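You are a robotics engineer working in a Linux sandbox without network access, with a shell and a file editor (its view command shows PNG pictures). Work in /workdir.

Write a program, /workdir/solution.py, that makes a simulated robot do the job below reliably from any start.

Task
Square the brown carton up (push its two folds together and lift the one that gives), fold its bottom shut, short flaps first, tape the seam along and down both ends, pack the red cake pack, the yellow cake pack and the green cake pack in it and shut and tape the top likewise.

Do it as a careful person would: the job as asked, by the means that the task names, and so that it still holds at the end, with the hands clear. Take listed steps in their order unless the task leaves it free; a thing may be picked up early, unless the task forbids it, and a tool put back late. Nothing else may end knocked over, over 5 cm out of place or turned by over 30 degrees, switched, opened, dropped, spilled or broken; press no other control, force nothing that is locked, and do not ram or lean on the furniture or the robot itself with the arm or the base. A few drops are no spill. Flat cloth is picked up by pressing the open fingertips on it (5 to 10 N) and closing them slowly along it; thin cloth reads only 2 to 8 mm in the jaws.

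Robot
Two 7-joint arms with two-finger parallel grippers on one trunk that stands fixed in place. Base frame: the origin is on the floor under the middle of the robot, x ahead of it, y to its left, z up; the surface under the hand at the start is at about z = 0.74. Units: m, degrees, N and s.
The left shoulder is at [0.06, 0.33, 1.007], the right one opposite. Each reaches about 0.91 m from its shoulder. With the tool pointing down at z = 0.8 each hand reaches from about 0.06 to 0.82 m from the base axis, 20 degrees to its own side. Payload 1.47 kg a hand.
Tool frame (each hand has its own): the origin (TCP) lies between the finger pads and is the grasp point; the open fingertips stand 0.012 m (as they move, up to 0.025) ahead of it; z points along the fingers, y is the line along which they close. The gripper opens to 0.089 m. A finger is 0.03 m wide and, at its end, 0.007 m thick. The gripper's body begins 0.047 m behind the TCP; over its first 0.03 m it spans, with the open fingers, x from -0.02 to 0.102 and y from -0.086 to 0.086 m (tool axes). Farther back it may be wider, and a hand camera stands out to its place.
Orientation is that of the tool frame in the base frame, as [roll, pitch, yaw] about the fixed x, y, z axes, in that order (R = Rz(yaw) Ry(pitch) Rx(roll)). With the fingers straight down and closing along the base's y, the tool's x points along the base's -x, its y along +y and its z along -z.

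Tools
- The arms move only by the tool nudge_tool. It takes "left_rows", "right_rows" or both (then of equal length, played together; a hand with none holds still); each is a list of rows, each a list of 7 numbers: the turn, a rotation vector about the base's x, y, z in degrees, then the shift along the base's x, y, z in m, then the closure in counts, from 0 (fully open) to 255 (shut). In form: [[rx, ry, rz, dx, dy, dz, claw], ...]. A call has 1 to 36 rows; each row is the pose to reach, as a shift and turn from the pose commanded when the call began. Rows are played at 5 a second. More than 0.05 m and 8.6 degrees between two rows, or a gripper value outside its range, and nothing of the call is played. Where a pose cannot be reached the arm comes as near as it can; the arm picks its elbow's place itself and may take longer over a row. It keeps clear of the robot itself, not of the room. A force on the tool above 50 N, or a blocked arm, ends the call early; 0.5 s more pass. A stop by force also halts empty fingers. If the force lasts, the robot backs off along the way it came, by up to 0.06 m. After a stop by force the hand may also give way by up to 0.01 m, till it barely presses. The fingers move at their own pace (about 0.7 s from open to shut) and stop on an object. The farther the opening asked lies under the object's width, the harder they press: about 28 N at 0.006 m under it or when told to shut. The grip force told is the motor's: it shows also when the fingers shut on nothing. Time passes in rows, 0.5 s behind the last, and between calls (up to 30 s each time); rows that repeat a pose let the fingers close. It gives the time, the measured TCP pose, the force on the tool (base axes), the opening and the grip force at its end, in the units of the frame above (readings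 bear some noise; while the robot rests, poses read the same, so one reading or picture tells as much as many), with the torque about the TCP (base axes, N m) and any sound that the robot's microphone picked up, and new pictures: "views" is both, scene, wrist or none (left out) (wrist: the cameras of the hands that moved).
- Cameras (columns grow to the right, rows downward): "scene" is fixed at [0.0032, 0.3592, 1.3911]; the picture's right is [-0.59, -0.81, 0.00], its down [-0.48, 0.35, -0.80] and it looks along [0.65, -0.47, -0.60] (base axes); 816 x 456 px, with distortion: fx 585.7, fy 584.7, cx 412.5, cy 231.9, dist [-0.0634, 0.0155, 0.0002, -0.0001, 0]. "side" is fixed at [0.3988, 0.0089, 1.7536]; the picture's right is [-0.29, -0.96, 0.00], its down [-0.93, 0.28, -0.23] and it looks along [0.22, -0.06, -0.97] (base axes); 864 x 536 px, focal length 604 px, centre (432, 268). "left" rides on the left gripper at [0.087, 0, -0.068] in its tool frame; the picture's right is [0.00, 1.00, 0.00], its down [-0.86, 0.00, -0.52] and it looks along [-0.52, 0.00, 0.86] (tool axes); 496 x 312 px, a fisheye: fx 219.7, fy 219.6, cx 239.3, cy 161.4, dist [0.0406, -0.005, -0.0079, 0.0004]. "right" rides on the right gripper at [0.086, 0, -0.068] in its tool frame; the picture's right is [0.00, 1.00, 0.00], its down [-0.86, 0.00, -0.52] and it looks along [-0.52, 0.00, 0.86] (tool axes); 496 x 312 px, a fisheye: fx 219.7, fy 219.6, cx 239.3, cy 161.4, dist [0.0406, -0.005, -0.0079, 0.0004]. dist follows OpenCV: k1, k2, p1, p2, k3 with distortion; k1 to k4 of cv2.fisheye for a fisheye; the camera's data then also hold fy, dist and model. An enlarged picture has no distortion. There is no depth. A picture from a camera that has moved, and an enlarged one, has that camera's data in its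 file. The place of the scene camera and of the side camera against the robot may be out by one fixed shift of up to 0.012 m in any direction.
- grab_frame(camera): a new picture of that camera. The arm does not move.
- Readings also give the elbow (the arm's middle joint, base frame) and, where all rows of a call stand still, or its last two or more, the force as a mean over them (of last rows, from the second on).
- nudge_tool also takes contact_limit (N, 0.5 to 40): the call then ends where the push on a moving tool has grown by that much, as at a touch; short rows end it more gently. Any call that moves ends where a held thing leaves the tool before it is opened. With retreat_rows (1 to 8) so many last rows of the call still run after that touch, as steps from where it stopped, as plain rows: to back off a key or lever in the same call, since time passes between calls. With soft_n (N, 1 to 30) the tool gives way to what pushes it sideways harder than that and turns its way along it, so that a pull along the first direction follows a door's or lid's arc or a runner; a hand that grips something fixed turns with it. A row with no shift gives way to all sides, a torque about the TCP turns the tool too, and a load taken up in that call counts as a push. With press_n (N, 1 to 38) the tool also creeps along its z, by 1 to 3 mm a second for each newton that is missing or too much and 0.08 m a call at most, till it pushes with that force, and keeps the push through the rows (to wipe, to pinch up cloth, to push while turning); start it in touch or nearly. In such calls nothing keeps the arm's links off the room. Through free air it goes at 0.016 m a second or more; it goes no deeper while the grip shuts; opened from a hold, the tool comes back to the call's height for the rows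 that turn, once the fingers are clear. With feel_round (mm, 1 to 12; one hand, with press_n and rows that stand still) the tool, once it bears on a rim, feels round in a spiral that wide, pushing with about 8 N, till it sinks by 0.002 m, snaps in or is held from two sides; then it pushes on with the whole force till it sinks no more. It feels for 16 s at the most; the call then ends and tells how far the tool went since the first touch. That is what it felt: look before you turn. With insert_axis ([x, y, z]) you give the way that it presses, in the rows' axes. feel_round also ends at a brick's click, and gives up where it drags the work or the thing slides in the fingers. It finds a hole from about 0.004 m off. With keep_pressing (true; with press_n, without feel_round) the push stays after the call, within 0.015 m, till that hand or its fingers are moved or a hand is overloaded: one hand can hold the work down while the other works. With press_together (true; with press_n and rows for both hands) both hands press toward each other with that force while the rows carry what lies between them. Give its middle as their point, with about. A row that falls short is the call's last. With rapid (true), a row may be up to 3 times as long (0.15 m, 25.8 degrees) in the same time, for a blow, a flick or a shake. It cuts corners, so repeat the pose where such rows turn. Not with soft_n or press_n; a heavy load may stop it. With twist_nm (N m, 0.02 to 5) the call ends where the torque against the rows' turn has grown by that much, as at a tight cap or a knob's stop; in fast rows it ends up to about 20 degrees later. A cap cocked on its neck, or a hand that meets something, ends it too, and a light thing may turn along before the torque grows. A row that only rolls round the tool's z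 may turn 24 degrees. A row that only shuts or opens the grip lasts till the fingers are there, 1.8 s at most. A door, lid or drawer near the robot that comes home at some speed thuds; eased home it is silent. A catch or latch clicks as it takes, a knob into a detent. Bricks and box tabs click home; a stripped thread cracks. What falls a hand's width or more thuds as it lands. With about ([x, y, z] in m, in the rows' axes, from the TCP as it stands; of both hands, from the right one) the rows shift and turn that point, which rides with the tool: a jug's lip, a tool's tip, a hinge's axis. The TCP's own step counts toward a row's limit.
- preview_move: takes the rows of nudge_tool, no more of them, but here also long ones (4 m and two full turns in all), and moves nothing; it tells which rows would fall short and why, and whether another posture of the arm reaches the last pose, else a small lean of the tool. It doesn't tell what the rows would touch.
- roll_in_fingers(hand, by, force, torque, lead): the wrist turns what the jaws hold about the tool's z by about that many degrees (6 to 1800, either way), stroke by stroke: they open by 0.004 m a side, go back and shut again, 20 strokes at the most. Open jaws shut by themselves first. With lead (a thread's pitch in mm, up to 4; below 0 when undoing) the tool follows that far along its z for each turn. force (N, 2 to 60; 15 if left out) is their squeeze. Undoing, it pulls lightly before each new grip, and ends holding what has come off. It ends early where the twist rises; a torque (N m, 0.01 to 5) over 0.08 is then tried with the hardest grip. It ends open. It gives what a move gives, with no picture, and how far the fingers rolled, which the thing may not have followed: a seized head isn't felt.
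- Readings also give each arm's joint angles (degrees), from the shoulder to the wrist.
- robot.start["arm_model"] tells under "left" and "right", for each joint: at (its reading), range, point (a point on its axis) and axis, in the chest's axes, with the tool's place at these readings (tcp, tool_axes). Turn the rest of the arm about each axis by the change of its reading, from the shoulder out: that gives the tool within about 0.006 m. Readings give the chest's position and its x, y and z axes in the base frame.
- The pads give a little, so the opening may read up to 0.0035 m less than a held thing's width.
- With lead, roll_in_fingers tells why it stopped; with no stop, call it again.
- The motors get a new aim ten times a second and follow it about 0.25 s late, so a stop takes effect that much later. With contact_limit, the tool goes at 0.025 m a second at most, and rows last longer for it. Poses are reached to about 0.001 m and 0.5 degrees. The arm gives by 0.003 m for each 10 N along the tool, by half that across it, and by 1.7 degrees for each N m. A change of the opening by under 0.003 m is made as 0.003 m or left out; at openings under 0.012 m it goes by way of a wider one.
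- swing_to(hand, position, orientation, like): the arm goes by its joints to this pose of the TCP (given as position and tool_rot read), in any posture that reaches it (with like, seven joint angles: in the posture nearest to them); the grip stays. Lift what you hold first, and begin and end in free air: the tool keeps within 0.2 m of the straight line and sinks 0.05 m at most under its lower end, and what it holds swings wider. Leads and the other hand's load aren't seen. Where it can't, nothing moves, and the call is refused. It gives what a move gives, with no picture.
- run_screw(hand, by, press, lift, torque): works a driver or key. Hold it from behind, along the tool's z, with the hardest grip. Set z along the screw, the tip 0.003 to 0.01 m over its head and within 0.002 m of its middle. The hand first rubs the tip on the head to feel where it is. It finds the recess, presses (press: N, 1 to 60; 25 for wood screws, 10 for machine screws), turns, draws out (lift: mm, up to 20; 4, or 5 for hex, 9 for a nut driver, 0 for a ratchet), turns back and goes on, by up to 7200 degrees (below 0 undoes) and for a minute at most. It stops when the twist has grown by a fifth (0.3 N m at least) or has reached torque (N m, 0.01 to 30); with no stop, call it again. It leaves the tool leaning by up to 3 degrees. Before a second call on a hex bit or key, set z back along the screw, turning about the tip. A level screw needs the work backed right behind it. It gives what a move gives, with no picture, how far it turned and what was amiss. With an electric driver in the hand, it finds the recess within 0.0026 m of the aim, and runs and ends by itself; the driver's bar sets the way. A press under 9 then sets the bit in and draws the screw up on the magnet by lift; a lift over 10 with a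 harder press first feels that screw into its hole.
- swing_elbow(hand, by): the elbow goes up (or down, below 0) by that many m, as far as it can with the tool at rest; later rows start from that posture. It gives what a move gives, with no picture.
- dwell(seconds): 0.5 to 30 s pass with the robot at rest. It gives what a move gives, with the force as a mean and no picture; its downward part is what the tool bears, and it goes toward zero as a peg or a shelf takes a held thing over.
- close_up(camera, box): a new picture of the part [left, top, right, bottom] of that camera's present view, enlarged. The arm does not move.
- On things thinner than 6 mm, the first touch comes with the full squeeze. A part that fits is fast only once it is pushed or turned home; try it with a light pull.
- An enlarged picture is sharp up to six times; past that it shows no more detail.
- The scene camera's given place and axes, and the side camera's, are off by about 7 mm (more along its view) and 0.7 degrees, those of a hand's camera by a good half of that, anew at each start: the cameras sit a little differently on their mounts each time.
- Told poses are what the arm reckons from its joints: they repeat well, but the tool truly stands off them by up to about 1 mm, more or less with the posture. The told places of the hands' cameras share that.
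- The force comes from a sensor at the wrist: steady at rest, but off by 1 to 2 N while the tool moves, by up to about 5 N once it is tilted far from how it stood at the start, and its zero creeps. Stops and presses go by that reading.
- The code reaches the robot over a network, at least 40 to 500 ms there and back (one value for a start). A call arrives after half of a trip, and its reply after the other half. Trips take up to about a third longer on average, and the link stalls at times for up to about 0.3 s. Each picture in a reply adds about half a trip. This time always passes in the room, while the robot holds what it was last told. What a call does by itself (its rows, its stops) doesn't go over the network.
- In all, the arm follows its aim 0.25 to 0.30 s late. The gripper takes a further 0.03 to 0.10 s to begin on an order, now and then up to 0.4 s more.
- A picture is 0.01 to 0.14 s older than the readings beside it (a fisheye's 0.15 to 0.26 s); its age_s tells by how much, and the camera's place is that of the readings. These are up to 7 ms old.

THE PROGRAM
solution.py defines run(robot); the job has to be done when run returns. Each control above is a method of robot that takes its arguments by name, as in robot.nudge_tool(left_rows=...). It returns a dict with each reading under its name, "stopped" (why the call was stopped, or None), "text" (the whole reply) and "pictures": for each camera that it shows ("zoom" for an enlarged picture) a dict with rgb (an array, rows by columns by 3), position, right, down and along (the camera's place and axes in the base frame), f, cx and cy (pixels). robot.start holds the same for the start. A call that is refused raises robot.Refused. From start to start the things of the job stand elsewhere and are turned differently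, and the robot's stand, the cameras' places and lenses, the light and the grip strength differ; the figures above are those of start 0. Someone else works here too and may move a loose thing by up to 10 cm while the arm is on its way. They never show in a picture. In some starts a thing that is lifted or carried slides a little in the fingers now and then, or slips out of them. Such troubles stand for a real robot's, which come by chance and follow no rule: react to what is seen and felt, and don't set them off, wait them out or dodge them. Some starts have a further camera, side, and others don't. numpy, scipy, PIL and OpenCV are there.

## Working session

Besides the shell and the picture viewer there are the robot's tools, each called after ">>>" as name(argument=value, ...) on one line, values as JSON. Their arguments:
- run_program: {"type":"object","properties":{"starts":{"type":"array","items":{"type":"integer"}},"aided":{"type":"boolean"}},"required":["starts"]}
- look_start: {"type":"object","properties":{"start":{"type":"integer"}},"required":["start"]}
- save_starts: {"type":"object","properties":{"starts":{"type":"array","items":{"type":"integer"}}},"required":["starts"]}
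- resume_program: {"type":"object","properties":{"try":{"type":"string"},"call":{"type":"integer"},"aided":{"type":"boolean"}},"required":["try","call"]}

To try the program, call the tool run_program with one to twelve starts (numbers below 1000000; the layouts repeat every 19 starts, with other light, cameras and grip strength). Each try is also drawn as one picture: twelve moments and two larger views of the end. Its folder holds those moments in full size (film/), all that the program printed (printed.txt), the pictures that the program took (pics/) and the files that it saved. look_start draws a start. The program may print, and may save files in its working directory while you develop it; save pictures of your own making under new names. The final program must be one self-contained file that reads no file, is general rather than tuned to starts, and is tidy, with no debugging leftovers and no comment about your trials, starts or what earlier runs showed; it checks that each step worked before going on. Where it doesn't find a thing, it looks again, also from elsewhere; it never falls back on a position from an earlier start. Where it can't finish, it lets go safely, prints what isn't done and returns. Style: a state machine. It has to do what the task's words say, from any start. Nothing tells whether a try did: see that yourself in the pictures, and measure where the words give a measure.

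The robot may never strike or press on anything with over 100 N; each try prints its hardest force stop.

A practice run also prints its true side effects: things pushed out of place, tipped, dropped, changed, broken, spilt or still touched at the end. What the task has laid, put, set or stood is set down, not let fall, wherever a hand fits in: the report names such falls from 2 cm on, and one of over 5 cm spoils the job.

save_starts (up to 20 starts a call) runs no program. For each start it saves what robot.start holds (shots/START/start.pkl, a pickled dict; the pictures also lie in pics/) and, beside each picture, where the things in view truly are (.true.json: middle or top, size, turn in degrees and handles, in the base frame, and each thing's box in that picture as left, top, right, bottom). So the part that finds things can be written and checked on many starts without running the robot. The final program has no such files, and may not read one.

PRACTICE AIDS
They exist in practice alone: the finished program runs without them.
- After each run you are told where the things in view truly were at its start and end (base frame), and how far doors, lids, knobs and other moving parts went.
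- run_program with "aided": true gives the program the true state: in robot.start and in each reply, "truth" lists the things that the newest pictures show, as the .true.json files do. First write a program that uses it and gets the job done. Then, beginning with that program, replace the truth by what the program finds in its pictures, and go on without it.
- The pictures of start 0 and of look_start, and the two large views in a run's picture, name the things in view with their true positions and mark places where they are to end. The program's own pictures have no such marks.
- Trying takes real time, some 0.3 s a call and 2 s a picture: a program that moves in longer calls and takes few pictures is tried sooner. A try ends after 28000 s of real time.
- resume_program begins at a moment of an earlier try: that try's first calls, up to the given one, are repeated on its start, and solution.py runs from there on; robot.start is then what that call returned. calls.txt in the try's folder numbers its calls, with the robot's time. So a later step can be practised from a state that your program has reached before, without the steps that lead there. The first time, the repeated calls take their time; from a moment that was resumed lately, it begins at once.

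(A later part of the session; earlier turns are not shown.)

View /workdir/v/a.png

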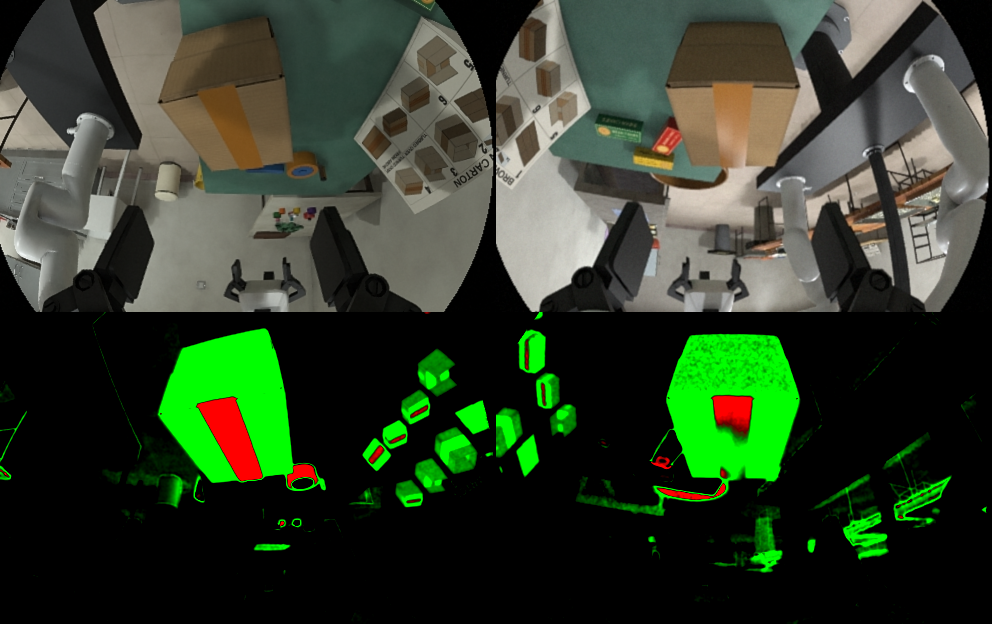

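```bash
cd /workdir && ls dev && wc -l dev/f_*.py
```

```text
base0.py
dry.py
drylib.py
e1.py
e10.py
e11.py
e12.py
e13.py
e14.py
e15.py
e16.py
e17.py
e18.py
e19.py
e2.py
e20.py
e21.py
e22.py
e23.py
e3.py
e4.py
e5.py
e6.py
e7.py
e8.py
e9.py
explain.py
f_arm.py
f_dbg.py
f_eyes.py
f_hands.py
f_head.py
f_job.py
fold.py
gun.py
kin.py
lay.py
p0.py
p1.py
p2.py
room.py
scan1.py
sq.py
t0.py
t1.py
t2.py
t3.py
t4.py
t5.py
t6.py
v1.py
vw.py
xs.py
   87 dev/f_arm.py
  112 dev/f_dbg.py
  419 dev/f_eyes.py
  249 dev/f_hands.py
  138 dev/f_head.py
  679 dev/f_job.py
 1684 total
```

```bash
cd /workdir && cat dev/f_head.py dev/f_job.py
```

```text
"""Square up a flat carton, fold and tape its bottom, pack three cake packs in it, fold and tape its top.

The job is a state machine (class Job). Below it lie the two arms with a clearance model and a planner
(Arm, Hands), and the eyes, which fit models made of boxes to the hand cameras' pictures (View, Thing).
Lengths are in metres, angles in degrees, forces in newtons, all in the base frame unless said otherwise.
"""
import collections
import itertools
import re

import cv2
import numpy as np
from scipy.spatial.transform import Rotation

X, Y, Z = EYE = np.eye(3)
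HANDS = ('left', 'right')
OTHER = dict(zip(HANDS, HANDS[::-1]))
TABLE = 0.74

# The carton: length and width between its folds, the board, the flaps, and how far their hinges lie from its middle.
LENGTH, WIDTH, BOARD, FLAP = 0.210, 0.160, 0.003, 0.081
LONG_HINGE, SHORT_HINGE = 0.0457, 0.0417
PACK = np.array([0.135, 0.056, 0.038])
PACKS = ('red', 'yellow', 'green')
LEFT, RIGHT, NEAR, FAR = range(4)

Pose = collections.namedtuple('Pose', 'p R claw')
Way = collections.namedtuple('Way', 'poses postures balls option margins score')


class Trouble(Exception):
    """A step did not come out as it should."""


def require(condition, otherwise):
    if not condition:
        raise Trouble(otherwise)


# ---------------------------------------------------------------------------------------------- geometry

def sin(angle):
    return np.sin(np.radians(angle))


def cos(angle):
    return np.cos(np.radians(angle))


def unit(v):
    v = np.asarray(v, float)
    return v / np.linalg.norm(v, axis=-1, keepdims=True)


def turn(axis, angle):
    K = np.cross(EYE, unit(axis))
    return EYE + sin(angle) * K + (1 - cos(angle)) * K @ K


def heading(angle):
    return np.array([cos(angle), sin(angle), 0.0])


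def bearing(v):
    return np.degrees(np.arctan2(v[1], v[0]))


def wrap(angle, period=360):
    return (angle + period / 2) % period - period / 2


def shortfall(value, wanted):
    return np.maximum(wanted - value, 0)


def frame(z, x_hint):
    """Axes with this z, and x as near to x_hint as can be."""
    z = unit(z)
    x = unit(x_hint - z * (z @ x_hint))
    return np.column_stack([x, np.cross(z, x), z])


def lean(toward, angle, also_toward=X, also_angle=0):
    """The tool's z when it points down and the wrist leans over in one or two level directions."""
    return unit(-Z - toward * sin(angle) / cos(angle) - also_toward * sin(also_angle) / cos(also_angle))


def box(centre, axes, size):
    """A box as a 3 x 5 array: its axes, its centre and its half sizes."""
    return np.column_stack([axes, centre, np.asarray(size, float) / 2])


def placed(boxes, axes, origin):
    boxes = np.array(boxes, float)
    boxes[:, :, :4] = axes @ boxes[:, :, :4]
    boxes[:, :, 3] += origin
    return boxes


def disc(centre, radius, height):
    return [box(centre, turn(Z, a), [2.01 * radius * cos(11.25), 2.01 * radius * sin(11.25), height])
            for a in np.arange(0, 180, 22.5)]


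def corners(boxes):
    signs = np.array(list(itertools.product((-1, 1), repeat=3)))
    return np.concatenate([b[:, 3] + (signs * b[:, 4]) @ b[:, :3].T for b in boxes])


def distance(points, boxes):
    """From each point to the nearest box; below 0 inside."""
    least = np.ones(points.shape[:-1])
    for b in boxes:
        out = np.abs((points - b[:, 3]) @ b[:, :3]) - b[:, 4]
        deepest = np.maximum(np.maximum(out[..., 0], out[..., 1]), out[..., 2])
        out = np.maximum(out, 0)
        least = np.minimum(least, np.sqrt(np.einsum('...i,...i', out, out)) + np.minimum(deepest, 0))
    return least


def inside(points, outline):
    """How far within a convex outline on the table the points lie."""
    normals = unit((np.roll(outline, -1, 0) - outline) @ [[0, 1], [-1, 0]])
    normals *= np.sign((outline.mean(0) - outline[0]) @ normals[0])
    return (points[..., :2] @ normals.T - (outline * normals).sum(1)).min(-1)


def first_hit(origin, rays, boxes):
    """How far each ray goes before it meets a box."""
    least = np.full(len(rays), np.inf)
    for b in boxes:
        start, pace = (origin - b[:, 3]) @ b[:, :3], rays @ b[:, :3] + 1e-12
        one, other = (-b[:, 4] - start) / pace, (b[:, 4] - start) / pace
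        enter, leave = np.minimum(one, other).max(1), np.maximum(one, other).min(1)
        least = np.where((enter <= leave) & (enter > 0), np.minimum(least, enter), least)
    return least




# ---------------------------------------------------------------------------------------------- the job

def flap_pose(carton, flap, angle, R, claw, face=1, aside=0.0):
    """The pose with the fingertips on a flap's outer face (1) or inner face (-1), when it is folded in by that angle."""
    hinge, inward = carton.hinge(flap)
    up, normal = Z * cos(angle) + inward * sin(angle), face * (Z * sin(angle) - inward * cos(angle))
    return tips_on(hinge + aside * carton.level_axes()[0] + 0.062 * up + normal * BOARD / 2, normal, R, claw)


def footprints(places, length, width):
    """Points all over a rectangle (from and to, along its own x and y), for each place x, y, yaw of it."""
    u, v = (a.ravel() for a in np.meshgrid(np.linspace(*length, 7), np.linspace(*width, 5)))
    x, y, yaw = np.asarray(places, float).T[..., None]
    return np.stack([x + u * cos(yaw) - v * sin(yaw), y + u * sin(yaw) + v * cos(yaw), TABLE + 0.01 + 0 * (x + u)], -1)


class Job:
    """The state machine. Each state does one step, checks it, and names the next state."""
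    TRIES = 4
    SLAB = box([0.5, 0, TABLE / 2], EYE, [1.6, 2.4, TABLE])

    def __init__(self, robot):
        self.hands = Hands(robot)
        self.cameras = {h: Camera() for h in HANDS}
        self.carton = Carton(False, False, 0, 0, -90, 2, give=(0, 0))
        self.packs = [Pack(colour, 0, 0, -90) for colour in PACKS]
        self.gun, self.leaflet, self.table = Gun(0, 0, 0), Leaflet(0, 0, -90), None
        self.held, self.slots, self.count = None, [], collections.Counter()

    def run(self, state='survey'):
        troubles = collections.Counter()
        while state != 'done':
            try:
                state = getattr(self, state)()
            except Trouble as trouble:
                print(f'{state}: {trouble}')
                raise

    # ------------------------------------------------------------------------------------------ looking

    def loose(self):
        return [self.carton, *self.packs, *([] if self.held else [self.gun])]

    def others(self, *but):
        """The boxes of all that stands on the table."""
        return [b for thing in (*self.loose(), self.leaflet) if thing not in but and thing.numbers[0] for b in thing.bulk()]

    def room(self, *but):
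        return [self.SLAB, *self.others(*but)]

    def park(self, hand):
        """Move an arm out of the other's way."""
        side = Y if hand == 'left' else -Y
        way = self.hands.plan(hand, itertools.product((0.35, 0.45), (0.36, 0.45), range(0, 360, 45)), lambda x, y, facing: [
            Pose(x * X + y * side + (TABLE + 0.28) * Z, frame(-Z, heading(facing)), 0)], self.room(),
            beside=[self.hands.balls(OTHER[hand])])
        self.hands.travel(hand, way, self.room())

    def approach(self, **ways):
        """Bring the hands to where their ways begin, one after the other. An arm that is in the way steps aside."""
        def gap(hand):
            swept = ways[hand].balls[:1] if OTHER[hand] in ways else ways[hand].balls
            return ball_gap(np.vstack(swept), self.hands.balls(OTHER[hand])).min()

        order = sorted(ways, key=gap, reverse=True)
        if gap(order[0]) < 0.02:
            self.park(OTHER[order[0]])
        for hand in order:
            self.hands.travel(hand, ways[hand], self.room())

    def watch(self, away=0.38, tilts=(10, 20), **sights):
        """Bring hands' cameras to look at points, each from one of some bearings, counted from ahead round its own side."""
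        def plans(hand, target, bearings):
            def make(round_by, tilt):
                out = heading(round_by if hand == 'left' else -round_by)
                R = frame(lean(out, tilt), out)
                return [Pose(target - R @ [0.087 - away * sin(19), 0, away * cos(19) - 0.068], R, 0)]

            ways = self.hands.plans(hand, itertools.product(bearings, tilts), make, self.room())
            require(ways, f'the {hand} hand cannot get to look there')
            return ways

        ways = {hand: plans(hand, *sight) for hand, sight in sights.items()}
        self.approach(**(self.hands.pair(ways['left'], ways['right']) if len(ways) == 2 else {h: w[0] for h, w in ways.items()}))

    def views(self, *hands):
        self.hands.wait(0.5)
        balls = np.vstack([self.hands.balls(h) for h in HANDS])
        return [View(self.hands.call('grab_frame', camera=h)['pictures'][h], self.cameras[h], balls) for h in hands]

    def update(self, views, things, reach=0.15):
        """Fit these things anew; one that isn't found keeps its place."""
        for thing in things:
            was = thing.numbers
            locate(thing, views, self.others(thing), self.table, reach)
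            if not thing.found():
                thing.numbers = was

    def look(self, thing, hands=HANDS, bearings=(90, 120, 150)):
        """Find where a thing is now, if need be from other sides, and note where the other things in view are."""
        for round_by, away, reach in ((bearings, 0.38, 0.15), ((40, 60, 175), 0.44, 9.0), ((100, 135), 0.52, 9.0)):
            self.watch(away, **{hand: (thing.middle(), round_by) for hand in hands})
            views = self.views(*hands)
            self.update(views, [t for t in self.loose() if t is not thing])
            self.update(views, [thing], reach)
            if thing.found():
                return views
        raise Trouble(f'the {type(thing).__name__.lower()} is not to be seen')

    def confirm(self, thing, *hands):
        """Make sure that a thing is still where it was when the hands set out."""
        was = thing.numbers
        self.update(self.views(*hands), [thing])
        moved = np.hypot(*(thing.numbers - was)[:2]) > 0.012 or abs(thing.numbers[2] - was[2]) > 6
        require(not moved and (thing.seen < 25 or thing.quality > 0.35), f'the {type(thing).__name__.lower()} has moved')
        thing.numbers = was

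    def survey(self):
        """Look over the table from all sides, find the things, and learn how the cameras sit on the hands."""
        views, further = self.views(*HANDS), 0.08 * self.count['survey']
        self.count['survey'] += 1
        for bearings, left, right in (((80, 100), 0.12, -0.3), ((10, 30), 0.05, -0.35), ((-80, -100), 0.2, -0.5)):
            x = 0.55 + further * (bearings[0] != 10)
            self.watch(0.45, (0, 8), left=(np.array([x, left, TABLE]), bearings), right=(np.array([x, right, TABLE]), bearings))
            views += self.views(*HANDS)
        self.table = Plan(views).table()
        for thing in (*self.loose(), self.leaflet):
            locate(thing, views, self.others(thing), self.table)
        adjust(self.loose(), views, self.leaflet.bulk(), (8, 5, 3, 3), list(self.cameras.values()))
        adjust([self.leaflet], views, self.others(self.leaflet))
        require(all(thing.found() for thing in self.loose()), 'not all things are found')
        return 'make_room'

    # ------------------------------------------------------------------------------------------ making room

    def reach(self, hand, points):
        return np.linalg.norm((points - self.hands.arms[hand].shoulder)[..., :2], axis=-1)

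    def work_spot(self, pack_weight=10):
        """Where the carton is to stand: near to both shoulders, turned so that the gun can run along its seam."""
        places = np.array(list(itertools.product(np.arange(0.4, 0.72, 0.01), np.arange(-0.32, 0, 0.01), (-65, -72))))
        base, around = (footprints(places, length, width) for length, width in (((-0.11, 0.11), (-0.085, 0.085)),
                                                                               ((-0.15, 0.15), (-0.13, 0.13))))
        cost = (np.hypot(places[:, 0] - 0.46, 0.8 * (places[:, 1] + 0.12)) + 0.001 * np.abs(places[:, 2] + 72)
                + 20 * shortfall(inside(base, self.table).min(1), -0.005)
                + 5 * shortfall(distance(around, self.others(self.carton, *self.packs)).min(1), 0.05)
                + pack_weight * shortfall(distance(around, [p.bulk()[0] for p in self.packs]).min(1), 0.015))
        return places[cost.argmin()]

    def drag(self, hand, thing, point, goal, force, claw):
        """Set the fingertips on a point of a thing and slide it to a new x, y and yaw."""
        hands, origin = self.hands, thing.pose()[1] * [1, 1, 0]

        def make(facing, tilt):
            R, poses = frame(lean(heading(facing), tilt), heading(facing)), []
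            for f, z in ((0, 0.07), (0, 0.006), (0.33, 0), (0.67, 0), (1, 0), (1, 0.07)):
                spin = turn(Z, f * (goal[2] - thing.numbers[2]))
                at = origin + f * ([*goal[:2], 0] - origin) + spin @ (point - origin)
                poses.append(tips_on(at + z * Z, Z, spin @ R, claw))
            return poses

        way = hands.plan(hand, itertools.product(range(0, 360, 30), (0, -15, 15, -30, 30, -45, 45)), make, self.room(thing))
        self.approach(**{hand: way})
        self.confirm(thing, hand)
        hands.move(0.08, **{hand: way.poses[1:2]})
        down = (hands.press(hand, -Z, force, hands.force(hand)) - 0.006) * -Z
        hands.move(0.07, **{hand: [shifted(pose, down) for pose in way.poses[2:5]]})
        hands.move(0.1, **{hand: way.poses[5:]})
        thing.numbers = np.array([*goal, *thing.numbers[3:]])

    def slide_pack(self, pack, amiss):
        """Slide a pack to the nearest free place at which nothing is amiss with the points of its footprint."""
        shifts = np.array(list(itertools.product(np.arange(-0.26, 0.2, 0.01), np.arange(-0.15, 0.26, 0.01), [0])))
        half, others = pack.size[:2] / 2, self.others(pack)
        bodies = [footprints(pack.numbers + f * shifts, (-half[0], half[0]), (-half[1], half[1])) for f in (0.2, 0.4, 0.6, 0.8, 1)]
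        gaps = np.array([distance(body, others).min(1) for body in bodies])
        cost = (np.linalg.norm(shifts, axis=1) + 6 * amiss(bodies[-1]) + 5 * shortfall(gaps.min(0), 0.008)
                + 3 * shortfall(gaps[-1], 0.03) + 20 * shortfall(inside(bodies[-1], self.table).min(1), 0.02))
        top = pack.middle() + Z * pack.size[2] / 2
        hand = 'left' if self.reach('left', top) < self.reach('right', top) + 0.12 else 'right'
        self.count['slides'] += 1
        self.drag(hand, pack, top, pack.numbers + shifts[cost.argmin()], 3.5, 200)
        self.look(pack, [hand])

    def make_room(self):
        """Clear the packs off the spot where the carton is to stand."""
        x, y, yaw = self.work_spot(pack_weight=1)
        zone = [box([x, y, TABLE], turn(Z, yaw), [0.30, 0.26, 0.1])]
        in_way = [pack for pack in self.packs if distance(corners(pack.bulk()), zone).min() < 0.005]
< truncated lines 330-551 >
...   angles = np.linspace(begin if by_edge else begin - 15, 90, 11)

        def fold_near(nearer, left, aside):
            R, (hinge, inward) = crosswise(lean(-across, nearer, -along, left), -across), carton.hinge(NEAR)
            poses = [flap_pose(carton, NEAR, a, R, 255, aside=aside) for a in angles]
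            if by_edge:
                for k, a in enumerate(angles):
                    edge = hinge + aside * along + (Z * cos(a) + inward * sin(a)) * (FLAP - np.interp(a, [25, 45], [0.004, 0.002]))
                    poses[k] = shifted(poses[k], np.interp(a, [40, 65], [1, 0]) * (edge - R[:, 2] * fingertip(255) - poses[k].p))
            return [shifted(poses[0], 0.03 * Z), *poses]

        folders = hands.plans('left', itertools.product((20, 30, 40), (0, 10, 20, 30, 40), (0, -0.02)), fold_near, room,
                              [carton.folded(100, max(a, begin) + 3) for a in (begin, *angles)])
        folder, holder = hands.pair(folders, holders).values()
        far_angles = np.linspace(carton.numbers[4 + FAR] - 15, 90, 9)

        def fold_far(farther, right, facing):
            R = frame(lean(across, farther, along, right), turn(Z, facing) @ across)
            return [flap_pose(carton, FAR, a, R, 225, aside=folder.option[2]) for a in far_angles]

        closer = hands.plan('right', itertools.product((0, 10, 20), (0, 15, 30), (0, -45, -90, -135, 45)), fold_far, room,
                            [carton.folded(90, 90, max(a, far_angles[0] + 15) + 5) for a in far_angles], [folder.balls[-1]] * 9)
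        self.approach(left=folder, right=holder)
        self.confirm(carton, *HANDS)
        zeros = {h: hands.force(h) for h in HANDS}
        hands.move(0.08, right=holder.poses[1:])
        require(hands.push('right', -Z, zeros['right']) > 1.2, 'the short flaps are not felt under the right hand')
        hands.move(0.05, left=folder.poses[1:])
        hands.move(0.1, right=holder.poses[1::-1])
        hands.press('left', -Z, 9, zeros['left'])
        hands.travel('right', closer, [*room, *carton.folded(90, 90)])
        zeros['right'] = hands.force('right')
        hands.move(0.06, right=closer.poses[1:])
        hands.press('right', -Z, 7, zeros['right'])
        hands.wait(10)
        hands.move(0.1, **{h: [shifted(hands.aim[h], z * Z + c * s * across) for z, c in ((0.04, 0.015), (0.08, 0.05), (0.12, 0.06))]
                           for h, s in zip(HANDS, (-1, 1))})
        self.expect((87, 87, 50, 50), (2, 2, 15, 15))
        return 'take_gun'

    # ------------------------------------------------------------------------------------------ taping

    def take_gun(self):
        """Take the gun by its handle, with the palm behind it."""
        hands, gun, held = self.hands, self.gun, HeldGun()
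        self.look(self.carton)
        require(self.carton.numbers[6:].min() > 25, 'a long flap stands up again')
        self.look(gun, ['right'], (60, 90, 120, 150))
        way = hands.plan('right', [()], lambda: [shifted(held.hand_for(*gun.pose(), 60), z * Z) for z in (0.1, 0.04, 0)],
                         self.room(gun), seeds=80)
        self.approach(right=way)
        self.confirm(gun, 'right')
        hands.move(0.08, right=way.poses[1:])
        hands.grip('right', 255)
        require(0.017 < hands.width('right') < 0.027, 'the handle is not between the jaws')
        self.held, hands.load['right'] = held, held.balls()
        hands.move(0.06, right=[shifted(hands.aim['right'], z * Z) for z in (0.02, 0.1)])
        return 'tape'

    def feel_gun(self):
        """See how the gun sits in the jaws."""
        hands, held = self.hands, self.held
        require(0.017 < hands.width('right') < 0.027, 'the gun has left the jaws')
        load, hands.load['right'] = hands.load['right'], ()
        views = self.views('right')
        held.hand, was = hands.pose('right'), held.numbers
        adjust([held], views, [], (16, 10, 5, 3, 3))
        if not held.found():
            held.numbers = was
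        hands.load['right'] = held.balls()

    def tape(self):
        """One strip: up the right wall, along the seam and down the left wall, while the left hand holds the flaps."""
        hands, carton, held = self.hands, self.carton, self.held
        (along, across), room = carton.level_axes(), self.room(carton)
        ahead, shut = -along, carton.folded(90, 90, 90)
        top = carton.middle() + (LONG_HINGE + BOARD / 2) * Z
        radius = Gun.ROLLER_RADIUS
        wall = LENGTH / 2 + BOARD + radius

        def roller(s, z, rake):
            axes = np.column_stack([-ahead * cos(rake) - Z * sin(rake), -ahead * sin(rake) + Z * cos(rake), np.cross(Z, ahead)])
            return held.hand_for(axes, top + s * ahead + z * Z - axes @ Gun.ROLLER)

        def rake_at(s):
            return np.interp(s, [-0.108, 0.095], [84, 46])

        low = -0.042
        route = [(-wall - 0.045, 0.03, 86), (-wall - 0.02, low, 86), (-wall, low, 86), (-wall, 0, 86),
                 *((s, radius, rake_at(s)) for s in (-0.108, -0.04, 0.03, 0.108)),
                 (wall, 0, 46), (wall, low, 46), (wall + 0.03, -0.01, 50), (wall + 0.05, 0.05, 58)]
        self.feel_gun()
        way = hands.plan('right', [()], lambda: [roller(*at) for at in route], room, seeds=120)
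        gun_balls = way.balls

        def pin(s, toward, tilt, facing):
            out = turn(Z, toward) @ ahead
            R = frame(lean(out, tilt), turn(Z, facing) @ out)
            return [tips_on(top + s * ahead + (0.05 + z / 3) * across + z * Z, Z, R, 225) for z in (0.04, 0.004, 0)]

        second = hands.plan('left', itertools.product((-0.03, 0, 0.03, 0.06), (-40, -55, -70, -90), (25, 38, 50), (0, 180)),
                            pin, room, [shut] * 3, [np.vstack(gun_balls[5:])] * 3)

        def straddle(s, tilt, side):
            R = frame(lean(ahead, tilt), side * ahead)
            return [tips_on(top + s * ahead + z * Z, Z, R, claw) for z, claw in ((0.1, 0), (0.05, 20), (0.02, 95), (0, 95))]

        first = hands.plan('left', itertools.product((0.06, 0.075), (25, 35, 45), (-1, 1)), straddle, room,
                           [carton.folded(90, a, a) for a in (50, 50, 75, 90)], [np.vstack(gun_balls[:6])] * 4, second.postures[0])
        self.approach(left=first, right=way)
        self.confirm(carton, 'left')
        self.feel_gun()
        zero = hands.force('left')
        hands.move(0.06, left=first.poses[1:])
        hands.press('left', -Z, 10, zero)

        def run(speed, *stations):
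            hands.move(speed, right=[roller(*at) for at in stations])

        run(0.08, route[0], route[1], (-wall - 0.005, low, 86))
        zero = hands.force('right')
        begin = -wall - 0.005 + hands.press('right', ahead, 4, zero)
        run(0.03, (begin, -0.002, 86), (begin + 0.001, 0.005, 86), (begin + 0.005, radius - 0.002, 85), (-0.108, radius - 0.001, 84),
            (-0.095, radius - 0.002, rake_at(-0.095)))
        height = radius - 0.002 - hands.press('right', -Z, 6, zero)
        run(0.035, (-0.04, height, rake_at(-0.04)))
        hands.shift('left', 0.05 * Z + 0.02 * ahead, 0.06)
        hands.travel('left', second, [*room, *shut])
        hands.move(0.06, left=second.poses[1:2])
        hands.press('left', -Z, 15, hands.force('left'))
        for s in (0.03, 0.095):
            run(0.035, (s, height, rake_at(s)))
            height -= hands.press('right', -Z, 6, zero)
        run(0.03, (0.106, height + 0.001, 46), (0.114, height, 46), (wall - 0.001, 0.004, 46), (wall, -0.008, 46))
        end = wall - hands.press('right', -ahead, 4, zero)
        run(0.03, (end, low, 46))
        hands.heard = ''
        run(0.05, (end + 0.005, low, 46), route[-2], route[-1])
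        for extra in (0.03, 0.06):
            if 'snap' not in hands.heard:
                run(0.05, (wall + 0.05, 0.05 + extra, 58))
        hands.move(0.08, left=second.poses[:1])
        self.expect((90,) * 4, (1, 1, 8, 8))
        return 'return_gun'

    def return_gun(self):
        """Lay the gun down where it was."""
        hands, held = self.hands, self.held
        self.park('left')
        way = hands.plan('right', [()], lambda: [shifted(held.hand_for(*self.gun.pose()), z * Z) for z in (0.1, 0.06)],
                         self.room(), seeds=80)
        self.approach(right=way)
        self.feel_gun()
        hands.move(0.06, right=[shifted(held.hand_for(*self.gun.pose()), 0.01 * Z)])
        require(hands.shift('right', -0.018 * Z, 0.02, touch=3), 'the table is not felt under the gun')
        self.held, hands.load['right'] = None, ()
        hands.grip('right', 60)
        hands.shift('right', 0.1 * Z)
        return 'check_tape'

    def check_tape(self):
        """The flaps have to lie flat, with tape all along the seam and down both end walls."""
        carton = self.carton
        along = carton.level_axes()[0]
        self.watch(tilts=(20, 30), left=(carton.middle(), bearing(-along) + np.array([-15, 0, 15])),
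                   right=(carton.middle(), -bearing(along) + np.array([0, 20, 40])))
        views = self.views(*HANDS)
        self.update(views, self.loose())
        require(carton.found(), 'the carton is not seen shut')
        top, along = carton.middle() + (LONG_HINGE + BOARD / 2) * Z, carton.level_axes()[0]
        shares = []
        for view, out in zip(views, (-along, along)):
            for points in (top + np.linspace(0, 0.1, 12)[:, None] * out, top + (LENGTH / 2 + BOARD) * out - np.linspace(0.004, 0.028, 8)[:, None] * Z):
                sides = points[:, None] + np.array([-0.011, 0.011])[:, None] * np.cross(Z, out)
                shares.append((view.read(view.kinds['tape'], sides) > 0.3).mean())
        print('shares', shares)
        if carton.other_end_shut:
            return 'done'
        return 'turn_over'

    # ------------------------------------------------------------------------------------------ packing

    def spread_flaps(self):
        """Bend both long flaps outward, so that the hand and its camera fit in between them."""
        hands, carton = self.hands, self.carton
        self.look(carton)
        if carton.numbers[6:].max() < -15 or self.count['spreads'] >= 3:
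            return 'pack'
        self.count['spreads'] += 1
        along, across = carton.level_axes()

        def plans(hand, flap, out, side):
            begin = carton.numbers[4 + flap]
            angles = np.linspace(begin + 12, -45 - 8 * self.count['spreads'], 7)

            def make(early, late, sideways, facing):
                poses = [flap_pose(carton, flap, a, frame(lean(out, np.interp(a, [-55, 10], [late, early]), side, sideways),
                                                          turn(Z, facing) @ out), 255, -1, 0.012 * side @ along) for a in angles]
                return [shifted(poses[0], 0.06 * Z), *poses, shifted(poses[-1], 0.07 * Z)]

            return hands.plans(hand, itertools.product((-8, 0), (0, 15), (15, 25, 35), (0, -45, 45, -90, 90)), make,
                               self.room(carton), [carton.folded(0, min(a, begin), min(a, begin)) for a in (begin, *angles, -30)])

        ways = hands.pair(plans('left', NEAR, -across, -along), plans('right', FAR, across, along))
        self.approach(**ways)
        self.confirm(carton, *HANDS)
        hands.move(0.06, **{h: ways[h].poses[1:-1] for h in HANDS})
        hands.wait(2)
        hands.move(0.08, **{h: ways[h].poses[-1:] for h in HANDS})
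        self.expect((*carton.numbers[4:6], -24, -24), (4, 4, 12, 12))
        return 'spread_flaps'

    def pack(self):
        """Put the next pack into the carton, crosswise. The first two are then pushed to its ends."""
        hands, carton, pack = self.hands, self.carton, self.packs[0]
        self.look(carton)
        self.look(pack, ['left'], (60, 90, 120, 150))
        (along, across), room = carton.level_axes(), self.room(carton, pack)
        floor = carton.middle() - (SHORT_HINGE - BOARD / 2) * Z
        toward = (1, -1, 0)[len(PACKS) - len(self.packs)]
        hinges = floor + 0.018 * toward * along
        opened, closed = (int((opening(0) - pack.size[1] - gap) / 0.000346) for gap in (0.014, -0.004))

        def holding(base, lengthwise, pitch, offset, heights, claw):
            R = frame(lean(-lengthwise, pitch), lengthwise)
            return [Pose(base + offset * lengthwise + (pack.size[2] - 0.003 + z) * Z, R, claw) for z in heights]

        place = hands.plan('left', itertools.product((-1, 1), (12, 18, 24), (0, -0.012, 0.012)),
                           lambda side, pitch, offset: holding(hinges, side * across, pitch, offset, (0.2, 0.13, 0.07, 0.012, 0), opened),
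                           room, [carton.boxes()] * 5)
        base, lengthwise = pack.pose()[1], pack.pose()[0][:, 0]
        try:
            pick = hands.plan('left', [(-1,), (1,)], lambda side: holding(base, side * lengthwise, *place.option[1:], (0.09, 0.04, 0), 0),
                              self.room(pack), seeds=60)
        except Trouble:
            require(self.count['slides'] < 9, f'the {pack.colour} pack cannot be reached')
            self.slide_pack(pack, lambda body: shortfall(0.58 - self.reach('left', body.mean(1)), 0)
                            + shortfall(distance(body, self.others(pack)).min(1), 0.06))
            return 'pack'
        self.approach(left=pick)
        self.confirm(pack, 'left')
        hands.move(0.08, left=[pose._replace(claw=opened - 25) for pose in pick.poses[1:]])
        hands.grip('left', closed)
        require(abs(hands.width('left') - pack.size[1]) < 0.005, f'the {pack.colour} pack is not between the jaws')
        grip = pick.poses[-1]
        hands.load['left'] = [(*grip.R.T @ (pack.middle() + s * lengthwise - grip.p), 0.034) for s in (-0.042, 0, 0.042)]
        self.packs.remove(pack)
        hands.shift('left', 0.09 * Z)
        carrying = place._replace(poses=[pose._replace(claw=closed) for pose in place.poses])
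        self.approach(left=carrying)
        hands.move(0.08, left=carrying.poses[1:4])
        require(hands.shift('left', -0.022 * Z, 0.02, touch=2.5), 'the floor of the carton is not felt')
        hands.load['left'] = ()
        hands.grip('left', opened)
        above = shifted(place.poses[-1], 0.04 * Z)
        hands.move(0.06, left=[above])
        if toward:
            behind = shifted(above, -toward * (pack.size[1] / 2 + 0.018) * along)._replace(claw=255)
            hands.move(0.08, left=[shifted(above, -0.018 * toward * along)._replace(claw=255)] * 3 + [behind, shifted(behind, -0.036 * Z)])
            hands.shift('left', toward * (LENGTH / 2 - pack.size[1] / 2 - 0.018 + 0.011 - 0.002) * along, 0.04)
            hands.move(0.08, left=[shifted(hands.aim['left'], -0.012 * toward * along), above._replace(claw=255)])
        hands.move(0.1, left=[pose._replace(claw=hands.aim['left'].claw) for pose in place.poses[2::-1]])
        return 'pack' if self.packs else 'fold_short'


def run(robot):
    Job(robot).run()
```

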